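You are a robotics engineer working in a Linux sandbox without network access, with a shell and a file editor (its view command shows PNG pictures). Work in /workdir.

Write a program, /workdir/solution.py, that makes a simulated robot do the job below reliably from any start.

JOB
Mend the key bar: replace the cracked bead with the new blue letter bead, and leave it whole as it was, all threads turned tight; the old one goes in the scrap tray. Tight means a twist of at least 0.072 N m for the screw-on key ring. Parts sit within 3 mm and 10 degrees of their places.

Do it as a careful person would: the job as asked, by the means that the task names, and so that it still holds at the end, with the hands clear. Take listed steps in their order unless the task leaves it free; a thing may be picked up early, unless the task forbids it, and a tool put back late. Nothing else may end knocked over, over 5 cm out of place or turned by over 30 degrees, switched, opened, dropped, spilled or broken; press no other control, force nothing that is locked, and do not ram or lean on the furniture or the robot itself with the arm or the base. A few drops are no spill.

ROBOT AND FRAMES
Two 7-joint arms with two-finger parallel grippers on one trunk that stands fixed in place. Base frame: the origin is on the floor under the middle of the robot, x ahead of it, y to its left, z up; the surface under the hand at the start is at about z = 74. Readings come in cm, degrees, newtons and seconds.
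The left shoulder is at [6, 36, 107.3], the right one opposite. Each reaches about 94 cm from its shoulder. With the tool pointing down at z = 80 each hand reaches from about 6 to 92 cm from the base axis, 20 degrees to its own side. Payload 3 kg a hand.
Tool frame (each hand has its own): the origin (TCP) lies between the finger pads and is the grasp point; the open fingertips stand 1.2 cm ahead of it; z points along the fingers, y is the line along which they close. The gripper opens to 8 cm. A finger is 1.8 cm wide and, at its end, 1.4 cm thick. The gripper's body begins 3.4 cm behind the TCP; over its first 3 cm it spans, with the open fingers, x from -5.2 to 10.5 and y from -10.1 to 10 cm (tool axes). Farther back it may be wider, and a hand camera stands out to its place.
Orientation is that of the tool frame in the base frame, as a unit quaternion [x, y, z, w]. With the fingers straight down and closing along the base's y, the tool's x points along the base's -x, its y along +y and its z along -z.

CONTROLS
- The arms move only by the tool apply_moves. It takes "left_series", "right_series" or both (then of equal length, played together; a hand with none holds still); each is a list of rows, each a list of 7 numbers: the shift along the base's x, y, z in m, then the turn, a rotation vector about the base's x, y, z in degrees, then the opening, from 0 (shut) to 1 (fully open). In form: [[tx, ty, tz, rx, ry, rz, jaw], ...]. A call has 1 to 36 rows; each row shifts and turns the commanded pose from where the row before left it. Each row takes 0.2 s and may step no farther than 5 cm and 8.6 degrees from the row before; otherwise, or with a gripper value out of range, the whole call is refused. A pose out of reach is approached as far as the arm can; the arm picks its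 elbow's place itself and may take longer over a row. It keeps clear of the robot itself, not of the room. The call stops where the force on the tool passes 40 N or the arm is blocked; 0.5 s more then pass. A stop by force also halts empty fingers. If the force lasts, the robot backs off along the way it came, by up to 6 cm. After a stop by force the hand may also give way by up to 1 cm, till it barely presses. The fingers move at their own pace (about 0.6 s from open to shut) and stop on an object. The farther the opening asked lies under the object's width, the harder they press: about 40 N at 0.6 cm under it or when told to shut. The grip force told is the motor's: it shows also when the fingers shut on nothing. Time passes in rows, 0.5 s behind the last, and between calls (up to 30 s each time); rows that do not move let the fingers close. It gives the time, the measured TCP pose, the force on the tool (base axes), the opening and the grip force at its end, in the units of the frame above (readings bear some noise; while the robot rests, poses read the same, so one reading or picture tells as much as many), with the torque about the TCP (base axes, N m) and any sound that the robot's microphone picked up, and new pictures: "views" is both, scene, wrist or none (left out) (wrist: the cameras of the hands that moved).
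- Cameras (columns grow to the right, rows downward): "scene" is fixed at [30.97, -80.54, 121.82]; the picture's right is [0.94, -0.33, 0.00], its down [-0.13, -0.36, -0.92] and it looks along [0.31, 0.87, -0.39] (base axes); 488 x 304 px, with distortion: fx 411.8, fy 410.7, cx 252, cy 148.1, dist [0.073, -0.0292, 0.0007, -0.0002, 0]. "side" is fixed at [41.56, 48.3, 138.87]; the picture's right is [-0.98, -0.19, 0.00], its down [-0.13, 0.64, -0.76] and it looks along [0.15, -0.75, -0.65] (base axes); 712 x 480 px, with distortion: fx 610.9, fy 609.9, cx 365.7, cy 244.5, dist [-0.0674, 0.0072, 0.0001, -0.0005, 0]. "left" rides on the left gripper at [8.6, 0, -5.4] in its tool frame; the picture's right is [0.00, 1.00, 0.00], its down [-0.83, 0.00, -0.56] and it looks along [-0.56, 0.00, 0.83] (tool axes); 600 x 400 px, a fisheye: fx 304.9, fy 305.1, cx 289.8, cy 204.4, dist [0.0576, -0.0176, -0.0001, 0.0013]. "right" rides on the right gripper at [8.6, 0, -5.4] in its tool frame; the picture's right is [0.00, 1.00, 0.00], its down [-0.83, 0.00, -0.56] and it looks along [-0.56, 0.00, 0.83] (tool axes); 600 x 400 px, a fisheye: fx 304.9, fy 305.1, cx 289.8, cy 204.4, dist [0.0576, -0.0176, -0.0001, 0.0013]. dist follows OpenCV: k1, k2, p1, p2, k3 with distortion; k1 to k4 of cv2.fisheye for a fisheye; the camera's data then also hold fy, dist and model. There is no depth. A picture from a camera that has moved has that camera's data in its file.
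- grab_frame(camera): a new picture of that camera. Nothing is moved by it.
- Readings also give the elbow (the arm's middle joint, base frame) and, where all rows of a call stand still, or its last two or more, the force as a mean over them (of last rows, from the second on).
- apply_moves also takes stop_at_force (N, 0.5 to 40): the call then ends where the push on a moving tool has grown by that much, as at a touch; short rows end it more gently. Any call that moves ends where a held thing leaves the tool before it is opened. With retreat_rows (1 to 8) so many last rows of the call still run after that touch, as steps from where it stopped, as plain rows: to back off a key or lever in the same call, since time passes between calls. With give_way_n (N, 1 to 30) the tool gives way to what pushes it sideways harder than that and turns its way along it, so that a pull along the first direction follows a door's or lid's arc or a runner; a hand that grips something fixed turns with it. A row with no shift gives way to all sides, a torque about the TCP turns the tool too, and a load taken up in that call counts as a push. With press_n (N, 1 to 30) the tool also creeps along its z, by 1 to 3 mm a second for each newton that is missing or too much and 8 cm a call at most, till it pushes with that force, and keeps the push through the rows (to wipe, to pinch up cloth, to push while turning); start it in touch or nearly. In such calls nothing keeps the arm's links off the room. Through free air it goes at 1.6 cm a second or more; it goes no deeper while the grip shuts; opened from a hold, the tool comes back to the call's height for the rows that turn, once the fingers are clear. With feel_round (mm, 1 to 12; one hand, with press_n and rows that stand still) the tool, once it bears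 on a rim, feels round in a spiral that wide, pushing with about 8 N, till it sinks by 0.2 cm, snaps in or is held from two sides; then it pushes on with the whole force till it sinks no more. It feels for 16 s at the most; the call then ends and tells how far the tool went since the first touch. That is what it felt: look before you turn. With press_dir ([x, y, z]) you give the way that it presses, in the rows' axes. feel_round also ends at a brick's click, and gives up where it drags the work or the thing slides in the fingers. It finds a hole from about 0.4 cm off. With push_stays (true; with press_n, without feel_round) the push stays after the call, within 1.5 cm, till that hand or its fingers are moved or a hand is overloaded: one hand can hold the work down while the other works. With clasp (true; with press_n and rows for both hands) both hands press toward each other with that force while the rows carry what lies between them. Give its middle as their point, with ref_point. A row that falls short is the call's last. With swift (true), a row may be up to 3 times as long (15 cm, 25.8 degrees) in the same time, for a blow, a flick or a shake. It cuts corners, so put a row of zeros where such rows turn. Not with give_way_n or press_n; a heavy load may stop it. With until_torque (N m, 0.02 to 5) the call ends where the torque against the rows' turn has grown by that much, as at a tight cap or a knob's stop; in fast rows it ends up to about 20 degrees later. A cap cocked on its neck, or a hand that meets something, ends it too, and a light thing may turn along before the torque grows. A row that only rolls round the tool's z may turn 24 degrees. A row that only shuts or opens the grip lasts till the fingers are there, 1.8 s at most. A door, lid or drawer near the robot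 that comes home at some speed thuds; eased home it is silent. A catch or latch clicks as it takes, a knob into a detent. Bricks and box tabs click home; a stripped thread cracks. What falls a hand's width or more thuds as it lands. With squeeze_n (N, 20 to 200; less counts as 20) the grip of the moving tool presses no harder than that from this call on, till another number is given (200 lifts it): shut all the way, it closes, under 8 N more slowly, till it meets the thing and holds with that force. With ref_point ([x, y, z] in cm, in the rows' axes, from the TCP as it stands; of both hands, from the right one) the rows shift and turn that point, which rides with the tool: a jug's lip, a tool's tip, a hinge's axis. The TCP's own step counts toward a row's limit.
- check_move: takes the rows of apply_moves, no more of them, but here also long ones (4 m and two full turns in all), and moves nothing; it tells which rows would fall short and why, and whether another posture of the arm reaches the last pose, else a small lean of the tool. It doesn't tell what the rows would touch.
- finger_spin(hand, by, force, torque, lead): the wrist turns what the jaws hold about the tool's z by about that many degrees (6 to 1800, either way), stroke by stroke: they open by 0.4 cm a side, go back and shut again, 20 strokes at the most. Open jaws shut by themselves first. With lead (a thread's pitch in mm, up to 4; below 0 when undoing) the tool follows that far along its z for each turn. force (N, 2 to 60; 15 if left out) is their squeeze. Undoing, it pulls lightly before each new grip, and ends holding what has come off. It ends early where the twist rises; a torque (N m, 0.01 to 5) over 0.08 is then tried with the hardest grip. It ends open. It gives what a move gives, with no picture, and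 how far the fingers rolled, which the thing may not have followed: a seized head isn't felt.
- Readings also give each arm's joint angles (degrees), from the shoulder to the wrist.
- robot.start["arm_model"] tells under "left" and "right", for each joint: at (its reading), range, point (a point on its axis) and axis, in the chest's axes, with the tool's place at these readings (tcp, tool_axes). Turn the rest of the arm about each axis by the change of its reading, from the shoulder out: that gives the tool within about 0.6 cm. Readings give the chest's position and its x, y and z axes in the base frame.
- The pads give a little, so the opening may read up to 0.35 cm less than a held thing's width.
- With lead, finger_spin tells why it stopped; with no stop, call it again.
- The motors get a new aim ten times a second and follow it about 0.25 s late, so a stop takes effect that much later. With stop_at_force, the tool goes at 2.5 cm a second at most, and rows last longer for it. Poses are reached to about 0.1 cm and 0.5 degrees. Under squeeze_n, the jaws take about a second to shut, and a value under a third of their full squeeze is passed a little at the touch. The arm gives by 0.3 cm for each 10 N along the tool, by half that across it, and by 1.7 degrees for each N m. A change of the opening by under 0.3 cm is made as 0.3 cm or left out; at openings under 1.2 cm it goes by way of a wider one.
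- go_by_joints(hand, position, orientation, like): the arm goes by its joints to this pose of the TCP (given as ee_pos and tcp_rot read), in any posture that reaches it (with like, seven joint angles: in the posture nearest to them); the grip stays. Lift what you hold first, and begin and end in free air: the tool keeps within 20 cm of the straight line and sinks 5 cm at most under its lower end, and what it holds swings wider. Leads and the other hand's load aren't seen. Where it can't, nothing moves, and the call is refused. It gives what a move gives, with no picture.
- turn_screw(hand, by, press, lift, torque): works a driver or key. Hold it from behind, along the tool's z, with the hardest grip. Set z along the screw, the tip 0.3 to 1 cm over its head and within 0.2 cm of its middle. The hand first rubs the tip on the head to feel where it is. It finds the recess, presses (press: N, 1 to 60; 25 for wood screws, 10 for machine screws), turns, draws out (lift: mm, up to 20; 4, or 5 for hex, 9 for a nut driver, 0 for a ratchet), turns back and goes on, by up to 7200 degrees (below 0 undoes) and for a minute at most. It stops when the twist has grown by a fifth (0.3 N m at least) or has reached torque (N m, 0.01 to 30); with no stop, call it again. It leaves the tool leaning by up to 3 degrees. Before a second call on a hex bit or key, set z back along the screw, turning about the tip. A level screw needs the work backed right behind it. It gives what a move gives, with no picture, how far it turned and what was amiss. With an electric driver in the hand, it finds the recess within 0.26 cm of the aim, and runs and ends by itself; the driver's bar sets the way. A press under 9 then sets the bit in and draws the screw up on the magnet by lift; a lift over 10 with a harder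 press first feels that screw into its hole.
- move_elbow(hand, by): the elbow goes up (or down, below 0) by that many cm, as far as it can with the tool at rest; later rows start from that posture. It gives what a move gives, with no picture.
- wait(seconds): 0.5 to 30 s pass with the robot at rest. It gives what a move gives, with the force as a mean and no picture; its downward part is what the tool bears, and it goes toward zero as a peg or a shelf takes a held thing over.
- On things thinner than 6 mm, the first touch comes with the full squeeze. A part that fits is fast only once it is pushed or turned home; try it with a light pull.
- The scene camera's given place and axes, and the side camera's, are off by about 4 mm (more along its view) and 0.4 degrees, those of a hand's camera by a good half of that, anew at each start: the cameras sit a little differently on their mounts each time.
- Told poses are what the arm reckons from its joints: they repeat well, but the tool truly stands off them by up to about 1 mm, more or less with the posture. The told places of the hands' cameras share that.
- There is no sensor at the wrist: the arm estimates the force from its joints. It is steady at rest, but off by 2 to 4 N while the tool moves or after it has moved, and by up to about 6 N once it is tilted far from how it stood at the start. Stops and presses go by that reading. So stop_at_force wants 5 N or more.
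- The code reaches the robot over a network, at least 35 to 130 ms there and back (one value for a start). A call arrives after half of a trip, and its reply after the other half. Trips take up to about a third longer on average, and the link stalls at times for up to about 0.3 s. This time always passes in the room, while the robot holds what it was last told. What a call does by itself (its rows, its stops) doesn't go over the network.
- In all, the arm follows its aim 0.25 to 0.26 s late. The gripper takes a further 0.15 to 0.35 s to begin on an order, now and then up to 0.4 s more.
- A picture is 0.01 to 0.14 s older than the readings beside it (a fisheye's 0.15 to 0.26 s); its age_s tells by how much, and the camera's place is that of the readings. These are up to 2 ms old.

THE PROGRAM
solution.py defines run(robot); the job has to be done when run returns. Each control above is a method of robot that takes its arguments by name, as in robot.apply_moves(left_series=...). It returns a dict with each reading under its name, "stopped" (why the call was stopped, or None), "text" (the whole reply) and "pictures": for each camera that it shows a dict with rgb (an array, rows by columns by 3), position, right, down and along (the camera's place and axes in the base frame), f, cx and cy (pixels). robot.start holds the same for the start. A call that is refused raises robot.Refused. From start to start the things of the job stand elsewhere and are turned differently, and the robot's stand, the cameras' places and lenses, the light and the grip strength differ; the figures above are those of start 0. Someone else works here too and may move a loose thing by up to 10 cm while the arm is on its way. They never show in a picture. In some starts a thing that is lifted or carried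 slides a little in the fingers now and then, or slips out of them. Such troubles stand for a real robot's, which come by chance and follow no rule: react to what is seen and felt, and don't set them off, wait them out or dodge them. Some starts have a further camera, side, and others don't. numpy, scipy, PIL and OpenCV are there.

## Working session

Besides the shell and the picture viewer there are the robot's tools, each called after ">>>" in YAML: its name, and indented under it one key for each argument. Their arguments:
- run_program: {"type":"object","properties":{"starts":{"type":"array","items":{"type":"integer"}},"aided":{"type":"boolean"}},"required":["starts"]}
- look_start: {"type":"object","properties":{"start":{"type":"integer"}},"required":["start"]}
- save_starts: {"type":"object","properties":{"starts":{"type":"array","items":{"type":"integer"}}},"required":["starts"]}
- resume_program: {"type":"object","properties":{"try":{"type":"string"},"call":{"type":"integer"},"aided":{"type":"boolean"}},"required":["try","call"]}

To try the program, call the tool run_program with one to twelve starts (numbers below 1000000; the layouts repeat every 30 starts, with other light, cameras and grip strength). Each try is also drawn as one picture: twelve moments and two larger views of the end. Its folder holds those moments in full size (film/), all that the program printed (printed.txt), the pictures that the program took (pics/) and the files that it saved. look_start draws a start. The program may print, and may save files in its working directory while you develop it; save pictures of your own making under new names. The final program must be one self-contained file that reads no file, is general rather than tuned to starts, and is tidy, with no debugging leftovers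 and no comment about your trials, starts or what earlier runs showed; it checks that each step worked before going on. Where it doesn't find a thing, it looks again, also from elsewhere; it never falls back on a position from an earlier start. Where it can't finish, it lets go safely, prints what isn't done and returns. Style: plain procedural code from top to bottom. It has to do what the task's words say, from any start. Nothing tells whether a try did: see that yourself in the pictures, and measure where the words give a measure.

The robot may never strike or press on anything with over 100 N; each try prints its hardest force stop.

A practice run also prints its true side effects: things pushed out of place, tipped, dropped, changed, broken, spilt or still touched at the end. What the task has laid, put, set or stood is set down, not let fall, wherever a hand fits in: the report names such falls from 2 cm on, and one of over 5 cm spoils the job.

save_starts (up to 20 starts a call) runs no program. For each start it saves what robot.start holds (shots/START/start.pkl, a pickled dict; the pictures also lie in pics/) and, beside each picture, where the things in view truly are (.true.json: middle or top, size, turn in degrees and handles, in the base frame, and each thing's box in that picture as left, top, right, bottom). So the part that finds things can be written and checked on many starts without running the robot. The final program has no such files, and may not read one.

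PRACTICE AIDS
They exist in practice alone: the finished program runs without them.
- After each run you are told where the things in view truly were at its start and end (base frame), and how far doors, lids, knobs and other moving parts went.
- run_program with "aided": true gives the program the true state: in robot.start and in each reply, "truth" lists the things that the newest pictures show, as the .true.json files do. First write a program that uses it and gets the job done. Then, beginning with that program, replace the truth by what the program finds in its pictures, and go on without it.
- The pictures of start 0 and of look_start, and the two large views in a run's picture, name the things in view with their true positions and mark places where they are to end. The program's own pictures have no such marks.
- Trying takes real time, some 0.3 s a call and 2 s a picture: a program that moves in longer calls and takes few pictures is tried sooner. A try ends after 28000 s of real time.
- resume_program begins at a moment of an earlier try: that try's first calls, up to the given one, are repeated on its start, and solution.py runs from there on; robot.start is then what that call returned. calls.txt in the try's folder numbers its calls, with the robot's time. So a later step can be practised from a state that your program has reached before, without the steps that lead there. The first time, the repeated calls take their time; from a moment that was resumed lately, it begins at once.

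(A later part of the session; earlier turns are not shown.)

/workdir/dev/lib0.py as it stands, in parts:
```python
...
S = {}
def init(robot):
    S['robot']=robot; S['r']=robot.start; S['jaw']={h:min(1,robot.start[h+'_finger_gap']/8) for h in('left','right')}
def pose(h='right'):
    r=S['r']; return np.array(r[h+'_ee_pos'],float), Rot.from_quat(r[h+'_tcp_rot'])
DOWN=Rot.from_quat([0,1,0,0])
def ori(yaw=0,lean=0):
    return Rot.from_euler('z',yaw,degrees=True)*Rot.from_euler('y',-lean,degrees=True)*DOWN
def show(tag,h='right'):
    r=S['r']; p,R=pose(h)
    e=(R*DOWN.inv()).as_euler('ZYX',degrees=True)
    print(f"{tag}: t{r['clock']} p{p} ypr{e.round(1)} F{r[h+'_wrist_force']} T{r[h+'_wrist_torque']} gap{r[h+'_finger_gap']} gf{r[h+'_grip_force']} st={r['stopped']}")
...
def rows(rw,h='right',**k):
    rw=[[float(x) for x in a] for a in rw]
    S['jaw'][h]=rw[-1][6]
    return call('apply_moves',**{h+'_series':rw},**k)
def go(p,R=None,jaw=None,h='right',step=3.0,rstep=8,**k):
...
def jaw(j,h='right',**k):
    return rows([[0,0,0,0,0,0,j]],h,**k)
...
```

View /workdir/v/a.png

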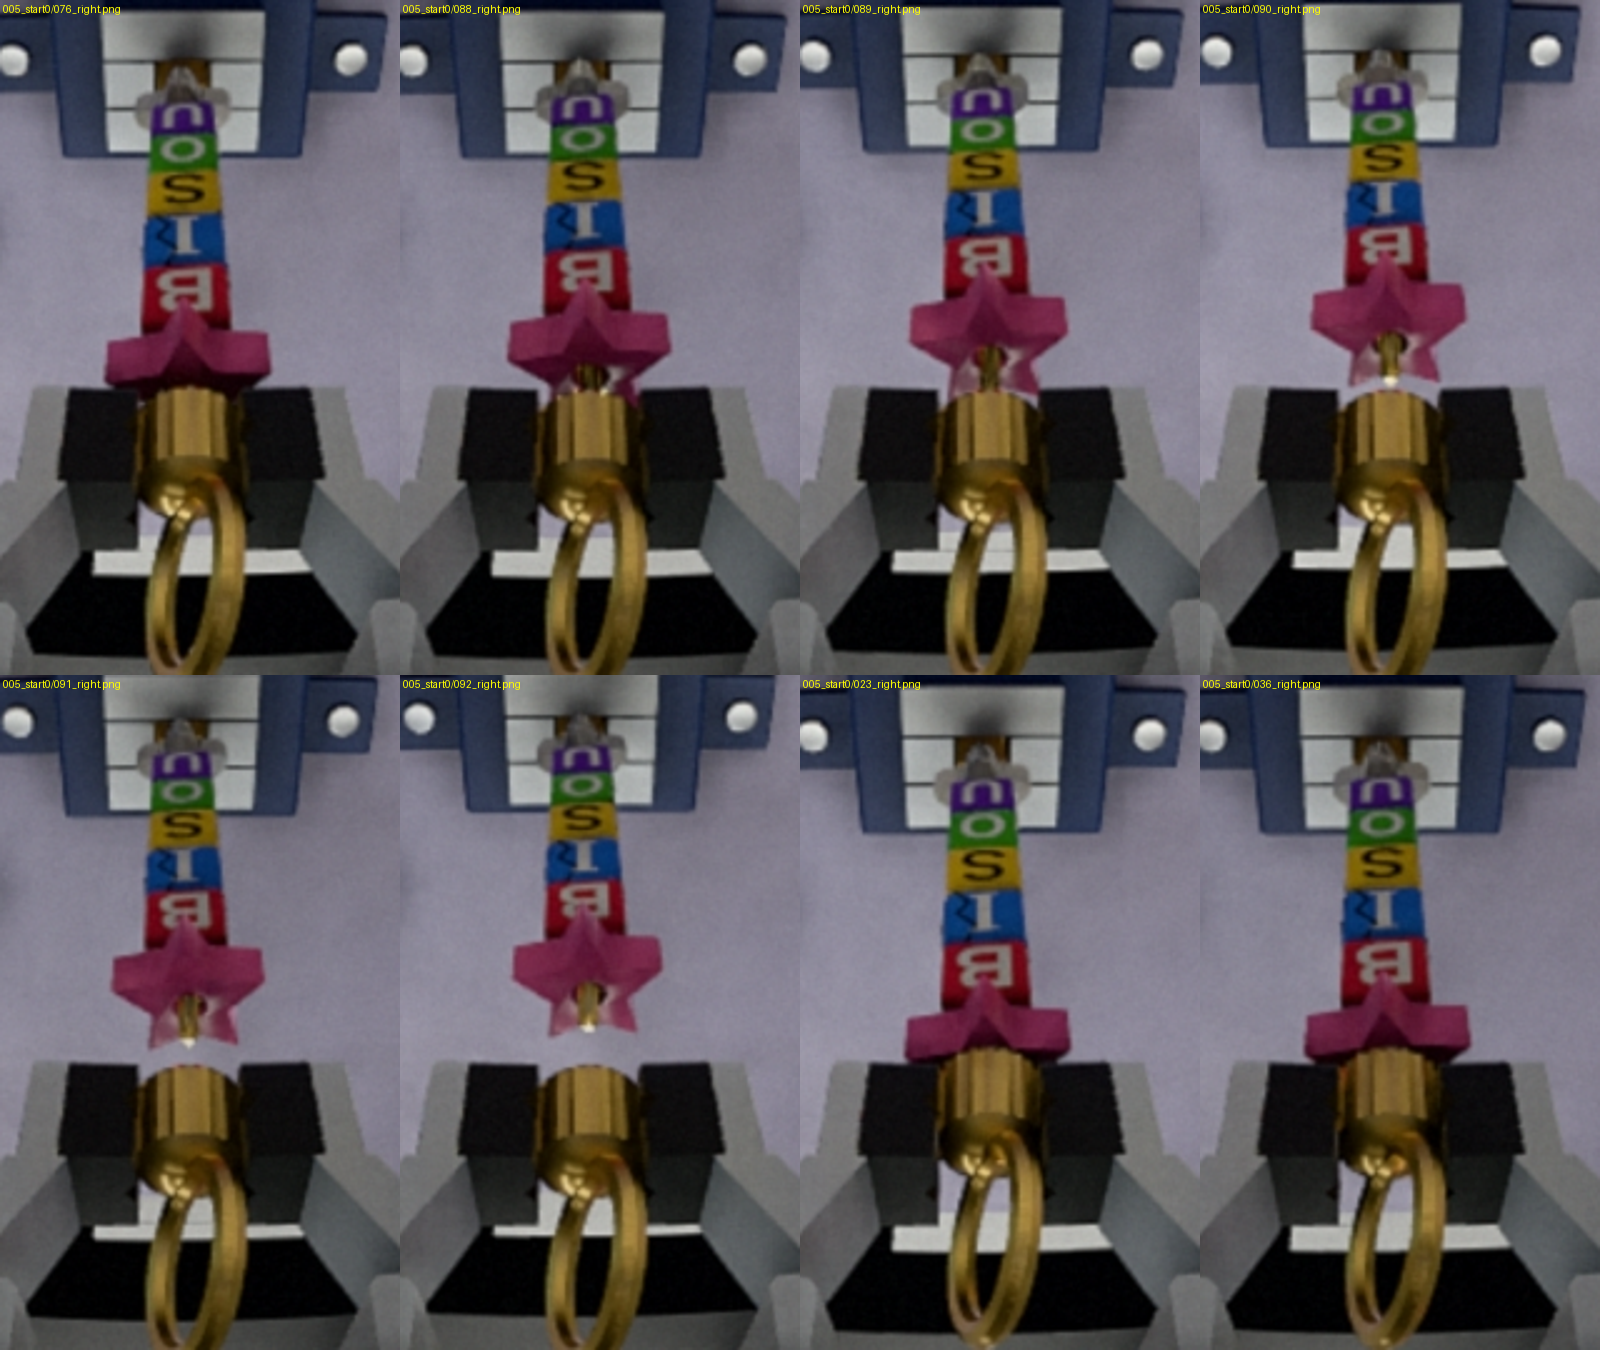

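```bash
cd /workdir; cat > dev/e4.py <<'E'
import time
K=['screw-on key ring','star bead','bead bar']
def roll(deg,j,dz=0,**k):
    n=math.ceil(abs(deg)/22.5)
    return rows([[0,0,dz/100/n,0,0,deg/n,j]]*n,**k)
def ring(r):
    o=''
    for t in r['truth']:
        if t['name'] in K: o+=f" {t['name'][:6]} {t['centre']} y{t['yaw']} t{t['tilt']} {t['foot_top_z']}"
    return o
def J(): print('   J',S['r']['right_joint angles'],S['r']['right_elbow'],S['r'].get("right joints allow a turn about the tool's z of"))
def run(robot):
    init(robot); t0=time.time(); print('wall',time.strftime('%X'))
    B=np.array([t for t in robot.start['truth'] if t['name']=='cracked bead'][0]['centre'])*[1,1,0]
    r=go(B+[-3,-1,100],ori(90),0.5); show('a'); J()
    r=go(B+[0,0,94],ori(90),0.5); show('a'); J()
    r=go(B+[0,0,87.5],ori(90)); show('b'); J()
    jaw(0,squeeze_n=40); show('grip')
    roll(90,0,views='wrist'); show('s'); J(); print(ring(S['r']))
    for i in range(2):
        rw=[[0,0,0,0,0,0,.45]]+[[0,0,0,0,0,-22.5,.45]]*8+[[0,0,0,0,0,0,0]]+[[0,0,0,0,0,22.5,0]]*8
        r=rows(rw,views='wrist'); show('s'); J(); print(ring(r))
    print('wall',time.time()-t0,time.strftime('%X'))
E
cat dev/lib0.py dev/e4.py > solution.py
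```

```text
(no output)
```

>>> run_program:
  starts: [4,3,1,13]
  aided: true

```text
start 4: the program ran to its end; ended at 19 s after 7 calls; force stops 0; side effects: kb ring is still touched; picture: runs/006_start4/film.png
truly, at the start (base frame, cm): flower bead middle [78.5, -1.5, 77.6], turned -90.0 degrees; letter bead middle [78.5, -1.5, 78.8], turned -90.0 degrees; letter bead middle [78.5, -1.5, 80.2], turned -90.0 degrees; letter bead middle [78.5, -1.5, 81.6], turned -90.0 degrees; letter bead middle [81.3, -19.4, 75.6], turned 5.0 degrees; letter bead middle [78.5, -1.5, 84.4], turned -90.0 degrees; star bead middle [78.6, -1.5, 85.5], turned -90.0 degrees; screw-on key ring middle [78.5, -1.6, 88.0], turned -90.0 degrees; cracked bead middle [78.5, -1.5, 83.0], turned -90.0 degrees; scrap tray top [76.5, 18.5, 74.4], turned -90.0 degrees; capsule cup middle [65.5, -39.0, 75.3], turned -90.0 degrees; spare bead middle [71.3, -21.8, 75.6], turned -112.0 degrees; capsule cup middle [75.0, -39.0, 75.3], turned -90.0 degrees; capsule cup middle [64.5, -47.5, 75.3], turned -90.0 degrees; felt bead board middle [72.3, -19.7, 74.5], turned -116.0 degrees; capsule cup middle [74.0, -47.5, 75.3], turned -90.0 degrees
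truly, at the end (base frame, cm): bead bar middle [78.5, -1.5, 81.0], turned -86.0 degrees; flower bead middle [78.5, -1.5, 77.6], turned -86.0 degrees; letter bead middle [78.5, -1.5, 78.8], turned -86.0 degrees; letter bead middle [78.5, -1.5, 80.2], turned -86.0 degrees; letter bead middle [78.4, -1.5, 81.6], turned -86.0 degrees; letter bead middle [81.3, -19.4, 75.6], turned 5.0 degrees; letter bead middle [78.4, -1.5, 84.4], turned -86.0 degrees; star bead middle [78.5, -1.5, 85.5], turned -86.0 degrees; screw-on key ring middle [78.4, -1.5, 88.1], turned -1.0 degrees; cracked bead middle [78.4, -1.5, 83.0], turned -86.0 degrees; scrap tray top [76.5, 18.5, 74.4], turned -90.0 degrees; spare bead middle [75.3, -13.5, 75.6], turned -115.0 degrees; felt bead board middle [72.3, -19.7, 74.5], turned -116.0 degrees; scrap tray middle [76.5, 18.5, 75.1], turned -90.0 degrees; spare bead middle [71.3, -21.8, 75.6], turned -112.0 degrees; leaflet middle [106.5, 2.4, 87.3], turned -81.0 degrees
wall 07:48:39
a: t3.0 p[ 75.5   -2.49 100.06] ypr[90.   0.2  0. ] F[-2.4, -0.4, 1.7] T[0.08, -0.3, -0.11] gap3.99 gf0.1 st=None
   J [17.5, 49.4, 15.1, 55.3, -11.9, 76.6, -59.7] [33.19, -25.21, 121.8] [190.0, -160.0]
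a: t4.3 p[78.55 -1.48 93.93] ypr[89.8 -0.2  0.1] F[-1.3, 0.9, 0.4] T[-0.23, -0.25, -0.18] gap3.99 gf0.0 st=None
   J [21.1, 67.6, 13.5, 31.0, -12.4, 82.1, -61.7] [35.38, -22.62, 111.91] [180.0, -150.0]
b: t5.5 p[78.56 -1.54 87.51] ypr[90.2  0.1 -0.1] F[-1.2, 0.7, 1.6] T[-0.21, -0.04, -0.22] gap3.99 gf0.1 st=None
   J [20.2, 68.3, 13.3, 39.3, -13.0, 73.3, -61.2] [35.69, -23.09, 111.51] [190.0, -150.0]
grip: t6.6 p[78.51 -1.53 87.5 ] ypr[90.2  0.2  0. ] F[-0.2, 1.4, 0.6] T[-0.32, 0.06, -0.21] gap1.39 gf41.2 st=None
s: t8.3 p[78.4  -1.56 87.5 ] ypr[-179.9    0.1   -0.2] F[1.5, 0.7, -0.2] T[-0.27, 0.17, -0.14] gap1.39 gf41.1 st=None
   J [15.9, 68.4, 23.3, 41.2, -22.5, 73.2, -148.4] [36.0, -24.01, 111.9] [280.0, -60.0]
 bead b [78.5, -1.5, 81.0] y-86.0 t0 [75.2, 86.7] star b [78.6, -1.5, 85.5] y-86.0 t0 [85.1, 86.0] screw- [78.5, -1.5, 88.0] y0.0 t0 [86.0, 90.1]
s: t13.7 p[78.41 -1.51 87.47] ypr[-179.8   -0.     0.1] F[0.8, -0.7, 1.1] T[-0.25, 0.0, -0.24] gap1.39 gf40.7 st=None
   J [16.6, 68.9, 22.4, 40.1, -21.7, 73.8, -148.9] [35.99, -23.81, 111.59] [280.0, -60.0]
 bead b [78.5, -1.5, 81.0] y-86.0 t0 [75.2, 86.7] star b [78.6, -1.5, 85.5] y-86.0 t0 [85.1, 86.0] screw- [78.4, -1.5, 88.1] y180.0 t0 [86.0, 90.1]
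s: t18.7 p[78.42 -1.57 87.62] ypr[-179.5    0.2    0. ] F[0.6, -1.1, 4.6] T[-0.23, 0.17, -0.19] gap1.39 gf40.9 st=None
   J [16.6, 68.2, 21.7, 41.0, -21.1, 73.2, -149.1] [36.01, -23.91, 111.89] [280.0, -60.0]
 bead b [78.5, -1.5, 81.0] y-86.0 t1 [75.2, 86.7] star b [78.5, -1.5, 85.5] y-86.0 t1 [85.1, 86.0] screw- [78.4, -1.5, 88.1] y-1.0 t1 [86.0, 90.2]
wall 52.61530327796936 07:49:32

start 3: the program ran to its end; ended at 20 s after 7 calls; force stops 0; side effects: kb ring is still touched; picture: runs/006_start3/film.png
truly, at the start (base frame, cm): flower bead middle [78.5, -6.5, 77.6], turned -90.0 degrees; letter bead middle [78.5, -6.5, 78.8], turned -90.0 degrees; letter bead middle [78.5, -6.5, 80.2], turned -90.0 degrees; letter bead middle [78.5, -6.5, 81.6], turned -90.0 degrees; letter bead middle [87.9, -7.6, 74.7], turned -20.0 degrees; letter bead middle [78.5, -6.5, 84.4], turned -90.0 degrees; star bead middle [78.6, -6.5, 85.5], turned -90.0 degrees; screw-on key ring middle [78.5, -6.6, 88.0], turned -90.0 degrees; cracked bead middle [78.5, -6.5, 83.0], turned -90.0 degrees; scrap tray top [75.2, 2.6, 74.4], turned 38.0 degrees; capsule cup middle [65.5, -44.0, 75.3], turned -90.0 degrees; capsule cup middle [64.5, -52.5, 75.3], turned -90.0 degrees; scrap tray middle [75.2, 2.6, 75.1], turned 38.0 degrees; capsule cup middle [75.0, -44.0, 75.3], turned -90.0 degrees; spare bead middle [75.5, -28.8, 75.6], turned -86.0 degrees; felt bead board middle [75.5, -26.5, 74.5], turned -90.0 degrees
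truly, at the end (base frame, cm): bead bar middle [78.5, -6.5, 81.0], turned -86.0 degrees; flower bead middle [78.5, -6.5, 77.6], turned -86.0 degrees; letter bead middle [78.5, -6.5, 78.8], turned -86.0 degrees; letter bead middle [78.5, -6.5, 80.2], turned -86.0 degrees; letter bead middle [78.5, -6.5, 81.6], turned -86.0 degrees; letter bead middle [87.9, -7.6, 74.7], turned -20.0 degrees; letter bead middle [78.5, -6.5, 84.4], turned -86.0 degrees; star bead middle [78.7, -6.5, 85.5], turned -86.0 degrees; screw-on key ring middle [78.6, -6.5, 88.1], turned -4.0 degrees; cracked bead middle [78.5, -6.5, 83.0], turned -86.0 degrees; scrap tray top [75.2, 2.6, 74.4], turned 38.0 degrees; scrap tray middle [75.2, 2.6, 75.1], turned 38.0 degrees; spare bead middle [75.5, -19.6, 75.6], turned -89.0 degrees; felt bead board middle [75.5, -26.5, 74.5], turned -90.0 degrees; spare bead middle [75.5, -28.8, 75.6], turned -86.0 degrees; leaflet middle [103.1, -18.8, 87.3], turned -94.0 degrees
wall 07:48:39
a: t3.5 p[75.5  -7.41 99.91] ypr[90.1  0.2  0. ] F[1.1, -0.3, 1.1] T[0.05, 0.07, -0.04] gap3.99 gf0.0 st=None
   J [12.5, 43.1, 15.3, 66.4, -11.0, 71.8, -62.7] [32.28, -27.88, 124.91] [190.0, -160.0]
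a: t4.9 p[78.53 -6.55 94.08] ypr[90.  0.  0.] F[-0.2, 0.4, 2.3] T[-0.03, -0.08, -0.1] gap3.99 gf0.1 st=None
   J [14.6, 55.0, 14.1, 54.1, -12.1, 72.1, -63.4] [35.0, -26.4, 118.91] [190.0, -150.0]
b: t6.1 p[78.52 -6.43 87.54] ypr[89.9  0.   0. ] F[0.7, 1.1, 0.6] T[-0.1, 0.04, -0.03] gap3.99 gf0.1 st=None
   J [14.7, 59.0, 13.5, 56.5, -12.7, 65.7, -62.9] [35.7, -26.2, 116.71] [190.0, -150.0]
grip: t7.3 p[78.51 -6.42 87.53] ypr[89.9  0.   0. ] F[0.6, 0.9, 0.5] T[-0.08, 0.05, -0.02] gap1.41 gf29.0 st=None
s: t8.8 p[78.52 -6.44 87.57] ypr[179.8  -0.1   0.1] F[1.4, -1.0, 0.5] T[0.02, 0.11, -0.04] gap1.41 gf28.6 st=None
   J [8.1, 61.4, 26.3, 55.6, -25.0, 67.9, -148.4] [36.5, -28.0, 115.9] [280.0, -60.0]
 bead b [78.5, -6.5, 81.0] y-86.0 t0 [75.2, 86.7] star b [78.7, -6.5, 85.5] y-86.0 t0 [85.1, 86.0] screw- [78.6, -6.5, 88.0] y0.0 t0 [86.0, 90.1]
s: t14.3 p[78.51 -6.42 87.63] ypr[-179.8   -0.1    0.1] F[0.1, -0.7, 4.5] T[0.11, 0.04, -0.09] gap1.41 gf29.6 st=None
   J [8.1, 61.4, 26.3, 55.6, -24.9, 67.8, -148.8] [36.5, -28.0, 116.01] [280.0, -60.0]
 bead b [78.6, -6.5, 81.0] y-86.0 t1 [75.2, 86.7] star b [78.7, -6.5, 85.5] y-86.0 t1 [85.1, 86.0] screw- [78.6, -6.5, 88.1] y180.0 t1 [86.0, 90.1]
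s: t20.2 p[78.48 -6.47 87.61] ypr[179.8   0.1  -0. ] F[2.1, 0.2, 4.2] T[-0.06, 0.16, -0.04] gap1.41 gf28.5 st=None
   J [8.0, 61.1, 26.2, 56.2, -24.8, 67.4, -148.4] [36.4, -28.12, 116.11] [280.0, -60.0]
 bead b [78.5, -6.5, 81.0] y-86.0 t0 [75.2, 86.7] star b [78.7, -6.5, 85.5] y-86.0 t0 [85.1, 86.0] screw- [78.6, -6.5, 88.1] y-4.0 t0 [86.0, 90.1]
wall 61.62260913848877 07:49:41

start 1: the program ran to its end; ended at 19 s after 7 calls; force stops 0; side effects: kb ring is still touched; picture: runs/006_start1/film.png
truly, at the start (base frame, cm): flower bead middle [68.5, -21.5, 77.6], turned -90.0 degrees; letter bead middle [68.5, -21.5, 78.8], turned -90.0 degrees; letter bead middle [68.5, -21.5, 80.2], turned -90.0 degrees; letter bead middle [68.5, -21.5, 81.6], turned -90.0 degrees; letter bead middle [60.8, -27.3, 74.7], turned 106.0 degrees; letter bead middle [68.5, -21.5, 84.4], turned -90.0 degrees; star bead middle [68.6, -21.5, 85.5], turned -90.0 degrees; screw-on key ring middle [68.5, -21.6, 88.0], turned -90.0 degrees; cracked bead middle [68.5, -21.5, 83.0], turned -90.0 degrees; scrap tray top [66.5, -1.5, 74.4], turned -90.0 degrees; scrap tray middle [66.5, -1.5, 75.1], turned -90.0 degrees; spare bead middle [65.5, -34.6, 75.6], turned -89.0 degrees; spare bead middle [65.5, -43.8, 75.6], turned -86.0 degrees; felt bead board middle [65.5, -41.5, 74.5], turned -90.0 degrees
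truly, at the end (base frame, cm): bead bar middle [68.5, -21.5, 81.0], turned -86.0 degrees; flower bead middle [68.5, -21.5, 77.6], turned -86.0 degrees; letter bead middle [68.5, -21.5, 78.8], turned -86.0 degrees; letter bead middle [68.5, -21.5, 80.2], turned -86.0 degrees; letter bead middle [68.5, -21.5, 81.6], turned -86.0 degrees; letter bead middle [60.8, -27.3, 74.7], turned 106.0 degrees; letter bead middle [68.5, -21.5, 84.4], turned -86.0 degrees; star bead middle [68.7, -21.5, 85.5], turned -86.0 degrees; screw-on key ring middle [68.6, -21.5, 88.1], turned 1.0 degrees; cracked bead middle [68.5, -21.5, 83.0], turned -86.0 degrees; scrap tray top [66.5, -1.5, 74.4], turned -90.0 degrees; spare bead middle [65.5, -34.6, 75.6], turned -89.0 degrees; scrap tray middle [66.5, -1.5, 75.1], turned -90.0 degrees; felt bead board middle [65.5, -41.5, 74.5], turned -90.0 degrees; leaflet middle [94.0, -20.2, 87.3], turned -83.0 degrees; spare bead middle [65.5, -43.8, 75.6], turned -86.0 degrees
wall 07:48:39
a: t3.0 p[ 65.53 -22.54 100.  ] ypr[90.2  0.2  0. ] F[1.0, -2.0, 0.7] T[0.1, 0.16, -0.02] gap4.0 gf0.0 st=None
   J [9.1, 14.7, 3.9, 110.0, -1.3, 55.4, -76.6] [21.69, -32.91, 135.8] [200.0, -140.0]
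a: t4.3 p[ 68.45 -21.5   94.11] ypr[89.9  0.1  0.1] F[-0.4, -2.1, -0.4] T[0.22, 0.06, -0.03] gap4.0 gf0.1 st=None
   J [9.5, 24.1, 4.0, 105.3, -2.2, 50.8, -75.5] [26.09, -32.09, 132.8] [210.0, -160.0]
b: t5.5 p[ 68.49 -21.46  87.44] ypr[89.9 -0.4 -0.2] F[1.2, -2.1, 1.1] T[0.24, 0.25, -0.01] gap4.0 gf0.0 st=None
   J [9.3, 30.2, 4.1, 106.7, -2.5, 42.9, -75.3] [28.6, -31.7, 130.49] [210.0, -160.0]
grip: t6.8 p[ 68.47 -21.46  87.44] ypr[89.9 -0.4 -0.1] F[1.1, -2.4, 0.8] T[0.26, 0.26, -0.02] gap1.4 gf43.6 st=None
s: t8.2 p[ 68.47 -21.5   87.46] ypr[-179.7   -0.2   -0.1] F[0.4, -1.4, 0.8] T[0.17, 0.17, -0.08] gap1.4 gf43.6 st=None
   J [-6.5, 32.2, 21.1, 106.0, -15.6, 44.8, -157.4] [29.59, -35.71, 129.92] [300.0, -70.0]
 bead b [68.5, -21.5, 81.0] y-86.0 t0 [75.2, 86.7] star b [68.7, -21.5, 85.5] y-86.0 t0 [85.1, 86.0] screw- [68.6, -21.5, 88.0] y0.0 t0 [86.0, 90.1]
s: t13.6 p[ 68.48 -21.46  87.49] ypr[-180.    -0.1    0. ] F[-1.1, -2.5, 1.6] T[0.07, 0.04, -0.13] gap1.4 gf44.0 st=None
   J [-5.4, 32.0, 20.1, 106.1, -15.0, 44.6, -157.4] [29.5, -35.4, 130.0] [300.0, -70.0]
 bead b [68.5, -21.5, 81.0] y-86.0 t0 [75.2, 86.7] star b [68.7, -21.4, 85.5] y-86.0 t0 [85.1, 86.0] screw- [68.5, -21.4, 88.1] y-179.0 t0 [86.0, 90.1]
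s: t19.1 p[ 68.47 -21.49  87.42] ypr[-179.8   -0.2   -0. ] F[-1.4, -2.7, 0.6] T[0.18, 0.04, -0.04] gap1.4 gf44.0 st=None
   J [-5.7, 32.1, 20.3, 106.0, -15.2, 44.7, -157.5] [29.5, -35.51, 129.9] [300.0, -70.0]
 bead b [68.5, -21.5, 81.0] y-86.0 t0 [75.2, 86.7] star b [68.7, -21.5, 85.5] y-86.0 t0 [85.1, 86.0] screw- [68.6, -21.5, 88.1] y1.0 t0 [86.1, 90.2]
wall 53.28799247741699 07:49:32

start 13: the program ran to its end; ended at 18 s after 7 calls; force stops 0; side effects: kb ring is still touched; picture: runs/006_start13/film.png
truly, at the start (base frame, cm): bead bar middle [73.5, -1.5, 81.0], turned -90.0 degrees; flower bead middle [73.5, -1.5, 77.6], turned -90.0 degrees; letter bead middle [73.5, -1.5, 78.8], turned -90.0 degrees; letter bead middle [73.5, -1.5, 80.2], turned -90.0 degrees; letter bead middle [73.5, -1.5, 81.6], turned -90.0 degrees; letter bead middle [64.6, -8.2, 74.7], turned 110.0 degrees; letter bead middle [73.5, -1.5, 84.4], turned -90.0 degrees; star bead middle [73.6, -1.5, 85.5], turned -90.0 degrees; screw-on key ring middle [73.5, -1.6, 88.0], turned -90.0 degrees; cracked bead middle [73.5, -1.5, 83.0], turned -90.0 degrees; scrap tray top [71.5, 18.5, 74.4], turned -90.0 degrees; scrap tray middle [71.5, 18.5, 75.1], turned -90.0 degrees; spare bead middle [70.5, -14.6, 75.6], turned -89.0 degrees; spare bead middle [70.5, -23.8, 75.6], turned -86.0 degrees; felt bead board middle [70.5, -21.5, 74.5], turned -90.0 degrees; capsule cup middle [60.5, -39.0, 75.3], turned -90.0 degrees
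truly, at the end (base frame, cm): bead bar middle [73.6, -1.5, 81.0], turned -87.0 degrees; flower bead middle [73.5, -1.5, 77.7], turned -87.0 degrees; letter bead middle [73.5, -1.5, 78.8], turned -87.0 degrees; letter bead middle [73.6, -1.5, 80.2], turned -87.0 degrees; letter bead middle [73.6, -1.6, 81.6], turned -87.0 degrees; letter bead middle [64.6, -8.2, 74.7], turned 110.0 degrees; letter bead middle [73.6, -1.6, 84.4], turned -86.0 degrees; star bead middle [73.8, -1.6, 85.5], turned -86.0 degrees; screw-on key ring middle [73.7, -1.6, 88.1], turned 0.0 degrees; cracked bead middle [73.6, -1.6, 83.0], turned -86.0 degrees; scrap tray top [71.5, 18.5, 74.4], turned -90.0 degrees; spare bead middle [70.5, -14.6, 75.6], turned -89.0 degrees; scrap tray middle [71.5, 18.5, 75.1], turned -90.0 degrees; felt bead board middle [70.5, -21.5, 74.5], turned -90.0 degrees; leaflet middle [97.8, -4.2, 87.3], turned -87.0 degrees; spare bead middle [70.5, -23.8, 75.6], turned -86.0 degrees
wall 07:48:39
a: t3.0 p[ 70.48  -2.54 100.11] ypr[90.  -0.1  0.1] F[0.6, -1.8, 0.4] T[0.01, -0.1, -0.06] gap3.99 gf0.2 st=None
   J [17.9, 36.7, 13.0, 76.5, -8.3, 67.7, -58.4] [29.5, -26.39, 127.81] [190.0, -160.0]
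a: t4.2 p[73.48 -1.48 94.03] ypr[89.8 -0.2  0. ] F[0.3, -1.6, 0.3] T[0.08, -0.03, -0.06] gap3.99 gf0.0 st=None
   J [19.2, 47.2, 12.0, 67.6, -9.5, 66.1, -58.4] [32.51, -24.88, 122.79] [190.0, -160.0]
b: t5.3 p[73.57 -1.55 87.37] ypr[90.2  0.2 -0.2] F[0.4, -3.7, -0.1] T[0.28, 0.03, -0.05] gap3.99 gf0.0 st=None
   J [19.5, 51.9, 11.4, 69.3, -10.6, 59.7, -58.2] [33.6, -24.51, 120.4] [190.0, -160.0]
grip: t6.5 p[73.58 -1.56 87.38] ypr[90.2  0.2 -0.2] F[0.6, -3.3, 0.0] T[0.25, 0.0, -0.05] gap1.41 gf38.0 st=None
s: t8.0 p[73.57 -1.56 87.41] ypr[-179.9    0.3   -0.6] F[1.0, -0.2, 0.6] T[0.27, -0.08, -0.2] gap1.41 gf38.2 st=None
   J [9.5, 54.4, 26.6, 69.4, -24.2, 61.0, -142.3] [35.01, -27.4, 119.69] [280.0, -70.0]
 bead b [73.5, -1.6, 81.0] y-87.0 t1 [75.2, 86.7] star b [73.6, -1.6, 85.5] y-86.0 t1 [85.1, 86.0] screw- [73.5, -1.7, 88.0] y0.0 t1 [86.0, 90.1]
s: t13.3 p[73.57 -1.55 87.4 ] ypr[180.    0.6  -0.5] F[1.5, 0.8, 1.2] T[0.25, 0.07, -0.15] gap1.41 gf38.3 st=None
   J [9.0, 54.5, 27.4, 69.7, -25.2, 60.8, -141.7] [34.99, -27.59, 119.7] [280.0, -70.0]
 bead b [73.6, -1.6, 81.0] y-87.0 t1 [75.2, 86.8] star b [73.7, -1.6, 85.5] y-87.0 t1 [85.1, 86.0] screw- [73.6, -1.7, 88.1] y180.0 t1 [86.0, 90.1]
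s: t18.5 p[73.56 -1.53 87.43] ypr[-179.9    0.2   -0.3] F[0.8, 0.2, 0.5] T[0.05, 0.06, 0.0] gap1.41 gf38.1 st=None
   J [9.5, 54.5, 26.7, 69.3, -24.3, 61.2, -142.2] [35.0, -27.4, 119.69] [280.0, -70.0]
 bead b [73.6, -1.6, 81.0] y-87.0 t1 [75.2, 86.8] star b [73.8, -1.6, 85.5] y-86.0 t1 [85.1, 86.0] screw- [73.7, -1.6, 88.1] y0.0 t1 [86.0, 90.2]
wall 51.10452055931091 07:49:30
```

```bash
cd /workdir; ls -la --time-style=full-iso runs/*/solution.py runs/*/printed.txt | tail -8 | cut -c30-; for d in $(ls -d runs/* | tail -4); do echo $d; cat $d/printed.txt | cut -c1-220; done
```

```text
 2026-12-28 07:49:32.700288453 +0000 runs/006_start1/printed.txt
 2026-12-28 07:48:38.138605586 +0000 runs/006_start1/solution.py
 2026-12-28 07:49:30.640288546 +0000 runs/006_start13/printed.txt
 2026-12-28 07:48:38.446856564 +0000 runs/006_start13/solution.py
 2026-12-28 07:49:41.044288079 +0000 runs/006_start3/printed.txt
 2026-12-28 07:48:38.321443443 +0000 runs/006_start3/solution.py
 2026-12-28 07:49:32.040288483 +0000 runs/006_start4/printed.txt
 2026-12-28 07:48:37.973747762 +0000 runs/006_start4/solution.py
runs/006_start1
wall 07:48:39
a: t3.0 p[ 65.53 -22.54 100.  ] ypr[90.2  0.2  0. ] F[1.0, -2.0, 0.7] T[0.1, 0.16, -0.02] gap4.0 gf0.0 st=None
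   J [9.1, 14.7, 3.9, 110.0, -1.3, 55.4, -76.6] [21.69, -32.91, 135.8] [200.0, -140.0]
a: t4.3 p[ 68.45 -21.5   94.11] ypr[89.9  0.1  0.1] F[-0.4, -2.1, -0.4] T[0.22, 0.06, -0.03] gap4.0 gf0.1 st=None
   J [9.5, 24.1, 4.0, 105.3, -2.2, 50.8, -75.5] [26.09, -32.09, 132.8] [210.0, -160.0]
b: t5.5 p[ 68.49 -21.46  87.44] ypr[89.9 -0.4 -0.2] F[1.2, -2.1, 1.1] T[0.24, 0.25, -0.01] gap4.0 gf0.0 st=None
   J [9.3, 30.2, 4.1, 106.7, -2.5, 42.9, -75.3] [28.6, -31.7, 130.49] [210.0, -160.0]
grip: t6.8 p[ 68.47 -21.46  87.44] ypr[89.9 -0.4 -0.1] F[1.1, -2.4, 0.8] T[0.26, 0.26, -0.02] gap1.4 gf43.6 st=None
s: t8.2 p[ 68.47 -21.5   87.46] ypr[-179.7   -0.2   -0.1] F[0.4, -1.4, 0.8] T[0.17, 0.17, -0.08] gap1.4 gf43.6 st=None
   J [-6.5, 32.2, 21.1, 106.0, -15.6, 44.8, -157.4] [29.59, -35.71, 129.92] [300.0, -70.0]
 bead b [68.5, -21.5, 81.0] y-86.0 t0 [75.2, 86.7] star b [68.7, -21.5, 85.5] y-86.0 t0 [85.1, 86.0] screw- [68.6, -21.5, 88.0] y0.0 t0 [86.0, 90.1]
s: t13.6 p[ 68.48 -21.46  87.49] ypr[-180.    -0.1    0. ] F[-1.1, -2.5, 1.6] T[0.07, 0.04, -0.13] gap1.4 gf44.0 st=None
   J [-5.4, 32.0, 20.1, 106.1, -15.0, 44.6, -157.4] [29.5, -35.4, 130.0] [300.0, -70.0]
 bead b [68.5, -21.5, 81.0] y-86.0 t0 [75.2, 86.7] star b [68.7, -21.4, 85.5] y-86.0 t0 [85.1, 86.0] screw- [68.5, -21.4, 88.1] y-179.0 t0 [86.0, 90.1]
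s: t19.1 p[ 68.47 -21.49  87.42] ypr[-179.8   -0.2   -0. ] F[-1.4, -2.7, 0.6] T[0.18, 0.04, -0.04] gap1.4 gf44.0 st=None
   J [-5.7, 32.1, 20.3, 106.0, -15.2, 44.7, -157.5] [29.5, -35.51, 129.9] [300.0, -70.0]
 bead b [68.5, -21.5, 81.0] y-86.0 t0 [75.2, 86.7] star b [68.7, -21.5, 85.5] y-86.0 t0 [85.1, 86.0] screw- [68.6, -21.5, 88.1] y1.0 t0 [86.1, 90.2]
wall 53.28799247741699 07:49:32
runs/006_start13
wall 07:48:39
a: t3.0 p[ 70.48  -2.54 100.11] ypr[90.  -0.1  0.1] F[0.6, -1.8, 0.4] T[0.01, -0.1, -0.06] gap3.99 gf0.2 st=None
   J [17.9, 36.7, 13.0, 76.5, -8.3, 67.7, -58.4] [29.5, -26.39, 127.81] [190.0, -160.0]
a: t4.2 p[73.48 -1.48 94.03] ypr[89.8 -0.2  0. ] F[0.3, -1.6, 0.3] T[0.08, -0.03, -0.06] gap3.99 gf0.0 st=None
   J [19.2, 47.2, 12.0, 67.6, -9.5, 66.1, -58.4] [32.51, -24.88, 122.79] [190.0, -160.0]
b: t5.3 p[73.57 -1.55 87.37] ypr[90.2  0.2 -0.2] F[0.4, -3.7, -0.1] T[0.28, 0.03, -0.05] gap3.99 gf0.0 st=None
   J [19.5, 51.9, 11.4, 69.3, -10.6, 59.7, -58.2] [33.6, -24.51, 120.4] [190.0, -160.0]
grip: t6.5 p[73.58 -1.56 87.38] ypr[90.2  0.2 -0.2] F[0.6, -3.3, 0.0] T[0.25, 0.0, -0.05] gap1.41 gf38.0 st=None
s: t8.0 p[73.57 -1.56 87.41] ypr[-179.9    0.3   -0.6] F[1.0, -0.2, 0.6] T[0.27, -0.08, -0.2] gap1.41 gf38.2 st=None
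   J [9.5, 54.4, 26.6, 69.4, -24.2, 61.0, -142.3] [35.01, -27.4, 119.69] [280.0, -70.0]
 bead b [73.5, -1.6, 81.0] y-87.0 t1 [75.2, 86.7] star b [73.6, -1.6, 85.5] y-86.0 t1 [85.1, 86.0] screw- [73.5, -1.7, 88.0] y0.0 t1 [86.0, 90.1]
s: t13.3 p[73.57 -1.55 87.4 ] ypr[180.    0.6  -0.5] F[1.5, 0.8, 1.2] T[0.25, 0.07, -0.15] gap1.41 gf38.3 st=None
   J [9.0, 54.5, 27.4, 69.7, -25.2, 60.8, -141.7] [34.99, -27.59, 119.7] [280.0, -70.0]
 bead b [73.6, -1.6, 81.0] y-87.0 t1 [75.2, 86.8] star b [73.7, -1.6, 85.5] y-87.0 t1 [85.1, 86.0] screw- [73.6, -1.7, 88.1] y180.0 t1 [86.0, 90.1]
s: t18.5 p[73.56 -1.53 87.43] ypr[-179.9    0.2   -0.3] F[0.8, 0.2, 0.5] T[0.05, 0.06, 0.0] gap1.41 gf38.1 st=None
   J [9.5, 54.5, 26.7, 69.3, -24.3, 61.2, -142.2] [35.0, -27.4, 119.69] [280.0, -70.0]
 bead b [73.6, -1.6, 81.0] y-87.0 t1 [75.2, 86.8] star b [73.8, -1.6, 85.5] y-86.0 t1 [85.1, 86.0] screw- [73.7, -1.6, 88.1] y0.0 t1 [86.0, 90.2]
wall 51.10452055931091 07:49:30
runs/006_start3
wall 07:48:39
a: t3.5 p[75.5  -7.41 99.91] ypr[90.1  0.2  0. ] F[1.1, -0.3, 1.1] T[0.05, 0.07, -0.04] gap3.99 gf0.0 st=None
   J [12.5, 43.1, 15.3, 66.4, -11.0, 71.8, -62.7] [32.28, -27.88, 124.91] [190.0, -160.0]
a: t4.9 p[78.53 -6.55 94.08] ypr[90.  0.  0.] F[-0.2, 0.4, 2.3] T[-0.03, -0.08, -0.1] gap3.99 gf0.1 st=None
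   J [14.6, 55.0, 14.1, 54.1, -12.1, 72.1, -63.4] [35.0, -26.4, 118.91] [190.0, -150.0]
b: t6.1 p[78.52 -6.43 87.54] ypr[89.9  0.   0. ] F[0.7, 1.1, 0.6] T[-0.1, 0.04, -0.03] gap3.99 gf0.1 st=None
   J [14.7, 59.0, 13.5, 56.5, -12.7, 65.7, -62.9] [35.7, -26.2, 116.71] [190.0, -150.0]
grip: t7.3 p[78.51 -6.42 87.53] ypr[89.9  0.   0. ] F[0.6, 0.9, 0.5] T[-0.08, 0.05, -0.02] gap1.41 gf29.0 st=None
s: t8.8 p[78.52 -6.44 87.57] ypr[179.8  -0.1   0.1] F[1.4, -1.0, 0.5] T[0.02, 0.11, -0.04] gap1.41 gf28.6 st=None
   J [8.1, 61.4, 26.3, 55.6, -25.0, 67.9, -148.4] [36.5, -28.0, 115.9] [280.0, -60.0]
 bead b [78.5, -6.5, 81.0] y-86.0 t0 [75.2, 86.7] star b [78.7, -6.5, 85.5] y-86.0 t0 [85.1, 86.0] screw- [78.6, -6.5, 88.0] y0.0 t0 [86.0, 90.1]
s: t14.3 p[78.51 -6.42 87.63] ypr[-179.8   -0.1    0.1] F[0.1, -0.7, 4.5] T[0.11, 0.04, -0.09] gap1.41 gf29.6 st=None
   J [8.1, 61.4, 26.3, 55.6, -24.9, 67.8, -148.8] [36.5, -28.0, 116.01] [280.0, -60.0]
 bead b [78.6, -6.5, 81.0] y-86.0 t1 [75.2, 86.7] star b [78.7, -6.5, 85.5] y-86.0 t1 [85.1, 86.0] screw- [78.6, -6.5, 88.1] y180.0 t1 [86.0, 90.1]
s: t20.2 p[78.48 -6.47 87.61] ypr[179.8   0.1  -0. ] F[2.1, 0.2, 4.2] T[-0.06, 0.16, -0.04] gap1.41 gf28.5 st=None
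   J [8.0, 61.1, 26.2, 56.2, -24.8, 67.4, -148.4] [36.4, -28.12, 116.11] [280.0, -60.0]
 bead b [78.5, -6.5, 81.0] y-86.0 t0 [75.2, 86.7] star b [78.7, -6.5, 85.5] y-86.0 t0 [85.1, 86.0] screw- [78.6, -6.5, 88.1] y-4.0 t0 [86.0, 90.1]
wall 61.62260913848877 07:49:41
runs/006_start4
wall 07:48:39
a: t3.0 p[ 75.5   -2.49 100.06] ypr[90.   0.2  0. ] F[-2.4, -0.4, 1.7] T[0.08, -0.3, -0.11] gap3.99 gf0.1 st=None
   J [17.5, 49.4, 15.1, 55.3, -11.9, 76.6, -59.7] [33.19, -25.21, 121.8] [190.0, -160.0]
a: t4.3 p[78.55 -1.48 93.93] ypr[89.8 -0.2  0.1] F[-1.3, 0.9, 0.4] T[-0.23, -0.25, -0.18] gap3.99 gf0.0 st=None
   J [21.1, 67.6, 13.5, 31.0, -12.4, 82.1, -61.7] [35.38, -22.62, 111.91] [180.0, -150.0]
b: t5.5 p[78.56 -1.54 87.51] ypr[90.2  0.1 -0.1] F[-1.2, 0.7, 1.6] T[-0.21, -0.04, -0.22] gap3.99 gf0.1 st=None
   J [20.2, 68.3, 13.3, 39.3, -13.0, 73.3, -61.2] [35.69, -23.09, 111.51] [190.0, -150.0]
grip: t6.6 p[78.51 -1.53 87.5 ] ypr[90.2  0.2  0. ] F[-0.2, 1.4, 0.6] T[-0.32, 0.06, -0.21] gap1.39 gf41.2 st=None
s: t8.3 p[78.4  -1.56 87.5 ] ypr[-179.9    0.1   -0.2] F[1.5, 0.7, -0.2] T[-0.27, 0.17, -0.14] gap1.39 gf41.1 st=None
   J [15.9, 68.4, 23.3, 41.2, -22.5, 73.2, -148.4] [36.0, -24.01, 111.9] [280.0, -60.0]
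 bead b [78.5, -1.5, 81.0] y-86.0 t0 [75.2, 86.7] star b [78.6, -1.5, 85.5] y-86.0 t0 [85.1, 86.0] screw- [78.5, -1.5, 88.0] y0.0 t0 [86.0, 90.1]
s: t13.7 p[78.41 -1.51 87.47] ypr[-179.8   -0.     0.1] F[0.8, -0.7, 1.1] T[-0.25, 0.0, -0.24] gap1.39 gf40.7 st=None
   J [16.6, 68.9, 22.4, 40.1, -21.7, 73.8, -148.9] [35.99, -23.81, 111.59] [280.0, -60.0]
 bead b [78.5, -1.5, 81.0] y-86.0 t0 [75.2, 86.7] star b [78.6, -1.5, 85.5] y-86.0 t0 [85.1, 86.0] screw- [78.4, -1.5, 88.1] y180.0 t0 [86.0, 90.1]
s: t18.7 p[78.42 -1.57 87.62] ypr[-179.5    0.2    0. ] F[0.6, -1.1, 4.6] T[-0.23, 0.17, -0.19] gap1.39 gf40.9 st=None
   J [16.6, 68.2, 21.7, 41.0, -21.1, 73.2, -149.1] [36.01, -23.91, 111.89] [280.0, -60.0]
 bead b [78.5, -1.5, 81.0] y-86.0 t1 [75.2, 86.7] star b [78.5, -1.5, 85.5] y-86.0 t1 [85.1, 86.0] screw- [78.4, -1.5, 88.1] y-1.0 t1 [86.0, 90.2]
wall 52.61530327796936 07:49:32
```

```bash
cd /workdir; cat >> dev/lib0.py <<'E'
def extra(r):
    return [l for l in r['text'].split('\n') if not l.startswith(('left_','right_','chest','right joints','left joints','clock','stopped'))]
def roll(deg,j,dz=0,per=22.5,**k):
    n=math.ceil(abs(deg)/per)
    return rows([[0,0,dz/100/n,0,0,deg/n,j]]*n,**k)
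def tr(r,K):
    o=''
    for t in r['truth']:
        if t['name'] in K and 'centre' in t: o+=f" {t['name'][:6]}{t['centre']} y{t['yaw']} t{t['tilt']} z{t['foot_top_z'][0]}"
    return o
def sh(tag,h='right'):
    r=S['r']; p,R=pose(h)
    e=(R*DOWN.inv()).as_euler('ZYX',degrees=True)
    print(f"{tag}: t{r['clock']} {p} yaw{e[0]:.1f} Fz{r[h+'_wrist_force'][2]} Tz{r[h+'_wrist_torque'][2]} g{r[h+'_finger_gap']}/{r[h+'_grip_force']} {r['stopped'] or ''} {extra(r) or ''}")
E
cat > dev/e5.py <<'E'
K=['screw-on key ring','bead bar']
def yaw():
    y=(pose()[1]*DOWN.inv()).as_euler('ZYX',degrees=True)[0]
    return y if y>-100 else y+360
def run(robot):
    init(robot); S['jaw']['right']=0
    B=np.array([58.5,-16.5,0])
    for z in (87.7,87.55,87.45):
        go(B+[0,0,z],ori(180),step=.5,views='wrist',squeeze_n=200); sh('dn'); print(tr(S['r'],K))
    for i in range(16):
        r=roll(-180,0,-0.035,until_torque=0.1,views='wrist'); sh('s%d'%i); print(tr(r,K))
        if r['stopped'] and i>6: break
        rows([[0,0,0,0,0,0,.45]]+[[0,0,0,0,0,(180-yaw())/8,.45]]*8+[[0,0,0,0,0,0,0]])
    for tq in (0.05,0.1,0.15,0.2,0.3,0.5):
        r=roll(-24,0,0,per=1,until_torque=tq,views='wrist'); sh('tq%.2f'%tq); print(tr(r,K))
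E
cat dev/lib0.py dev/e5.py > solution.py
```

```text
(no output)
```

>>> resume_program:
  try: "005_start0"
  call: 73
  aided: true

```text
start 0: the program ran to its end; ended at 208 s after 28 calls; force stops 0; side effects: kb star is still touched; kb ring is still touched; picture: runs/007_start0/film.png
truly, at the start (base frame, cm): bead bar middle [58.5, -16.5, 81.0], turned -90.0 degrees; flower bead middle [58.5, -16.5, 77.6], turned -90.0 degrees; letter bead middle [58.5, -16.5, 78.8], turned -90.0 degrees; letter bead middle [58.5, -16.5, 80.2], turned -90.0 degrees; letter bead middle [58.5, -16.5, 81.6], turned -90.0 degrees; letter bead middle [51.7, -9.2, 74.7], turned 65.0 degrees; letter bead middle [58.5, -16.5, 84.4], turned -90.0 degrees; star bead middle [58.6, -16.5, 85.5], turned -90.0 degrees; screw-on key ring middle [58.5, -16.6, 88.0], turned -90.0 degrees; cracked bead middle [58.5, -16.5, 83.0], turned -90.0 degrees; scrap tray top [56.5, 3.5, 74.4], turned -90.0 degrees; spare bead middle [55.5, -38.8, 75.6], turned -86.0 degrees; spare bead middle [55.5, -29.6, 75.6], turned -89.0 degrees; felt bead board middle [55.5, -36.5, 74.5], turned -90.0 degrees; capsule cup middle [45.5, -54.0, 75.3], turned -90.0 degrees; capsule cup middle [55.0, -54.0, 75.3], turned -90.0 degrees
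truly, at the end (base frame, cm): bead bar middle [58.5, -16.5, 81.2], turned -94.0 degrees; flower bead middle [58.4, -16.4, 77.8], turned 179.0 degrees; letter bead middle [58.4, -16.4, 79.0], turned 173.0 degrees; letter bead middle [58.4, -16.4, 80.4], turned 172.0 degrees; letter bead middle [58.5, -16.4, 81.7], turned 170.0 degrees; letter bead middle [51.7, -9.2, 74.7], turned 65.0 degrees; letter bead middle [58.5, -16.4, 84.4], turned 167.0 degrees; star bead middle [58.4, -16.5, 85.6], turned 158.0 degrees; screw-on key ring middle [58.5, -16.4, 88.4], turned 106.0 degrees; cracked bead middle [58.5, -16.4, 83.1], turned 168.0 degrees; scrap tray top [56.5, 3.5, 74.4], turned -90.0 degrees; spare bead middle [55.5, -29.6, 75.6], turned -89.0 degrees; scrap tray middle [56.5, 3.5, 75.1], turned -90.0 degrees; felt bead board middle [55.5, -36.5, 74.5], turned -90.0 degrees; leaflet middle [83.2, -17.0, 87.3], turned -95.0 degrees; spare bead middle [55.5, -38.8, 75.6], turned -86.0 degrees
6.5, 81.0] y-94.0 t0 z75.2 screw-[58.5, -16.5, 88.3] y-17.0 t0 z86.2
s4: t147.0 [ 58.46 -16.5   87.45] yaw146.3 Fz0.8 Tz-0.06 g1.39/39.8 stopped in row 3 (right hand): the torque grew by the amount asked; the commanded pose is now the measured one 
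 bead b[58.5, -16.5, 81.0] y-86.0 t0 z75.2 screw-[58.5, -16.6, 88.3] y-51.0 t0 z86.2
s5: t151.8 [ 58.54 -16.44  87.45] yaw143.3 Fz0.6 Tz-0.19 g1.43/39.4 stopped in row 3 (right hand): the torque grew by the amount asked; the commanded pose is now the measured one 
 bead b[58.5, -16.5, 81.0] y-86.0 t0 z75.2 screw-[58.6, -16.5, 88.3] y-87.0 t0 z86.2
s6: t156.9 [ 58.58 -16.45  87.41] yaw173.2 Fz1.2 Tz-0.05 g1.41/40.2 stopped in row 2 (right hand): the torque grew by the amount asked; the commanded pose is now the measured one 
 bead b[58.5, -16.5, 81.2] y-86.0 t0 z75.4 screw-[58.5, -16.5, 88.5] y-95.0 t0 z86.4
s7: t162.7 [ 58.53 -16.49  87.38] yaw-0.3 Fz-1.3 Tz-0.1 g1.39/39.9  
 bead b[58.5, -16.5, 81.2] y-94.0 t0 z75.4 screw-[58.6, -16.4, 88.4] y78.0 t0 z86.4
s8: t168.8 [ 58.54 -16.48  87.38] yaw-0.1 Fz-0.5 Tz0.04 g1.36/39.5  
 bead b[58.6, -16.5, 81.2] y-94.0 t1 z75.4 screw-[58.6, -16.5, 88.4] y-106.0 t1 z86.4
s9: t173.4 [ 58.53 -16.46  87.39] yaw176.9 Fz-2.3 Tz0.16 g1.36/39.6 stopped in row 2 (right hand): the torque grew by the amount asked; the commanded pose is now the measured one 
 bead b[58.5, -16.5, 81.2] y-86.0 t0 z75.5 screw-[58.5, -16.5, 88.5] y-110.0 t0 z86.4
tq0.05: t178.8 [ 58.55 -16.5   87.36] yaw153.1 Fz-0.9 Tz0.1 g1.36/40.1  
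 bead b[58.5, -16.5, 81.2] y-94.0 t0 z75.4 screw-[58.5, -16.5, 88.4] y-134.0 t0 z86.4
tq0.10: t184.9 [ 58.57 -16.47  87.36] yaw129.1 Fz-0.2 Tz0.06 g1.36/40.3  
 bead b[58.5, -16.5, 81.2] y-94.0 t0 z75.4 screw-[58.5, -16.5, 88.4] y-158.0 t0 z86.4
tq0.15: t192.2 [ 58.51 -16.49  87.36] yaw105.2 Fz-0.6 Tz0.23 g1.36/40.3 stopped in row 24 (right hand): the torque grew by the amount asked; the commanded pose is now the measured one 
 bead b[58.5, -16.5, 81.2] y-94.0 t0 z75.4 screw-[58.4, -16.5, 88.4] y178.0 t0 z86.4
tq0.20: t197.6 [ 58.5  -16.51  87.34] yaw81.2 Fz1.2 Tz0.12 g1.36/40.1  
 bead b[58.5, -16.5, 81.2] y-94.0 t0 z75.4 screw-[58.4, -16.5, 88.4] y154.0 t0 z86.4
tq0.30: t203.0 [ 58.52 -16.51  87.29] yaw57.2 Fz1.2 Tz0.19 g1.36/40.1  
 bead b[58.5, -16.5, 81.2] y-94.0 t0 z75.4 screw-[58.5, -16.4, 88.4] y130.0 t0 z86.3
tq0.50: t208.3 [ 58.53 -16.47  87.29] yaw33.4 Fz-0.1 Tz-0.03 g1.36/40.4  
 bead b[58.5, -16.5, 81.2] y-94.0 t0 z75.4 screw-[58.5, -16.4, 88.4] y106.0 t0 z86.3
```

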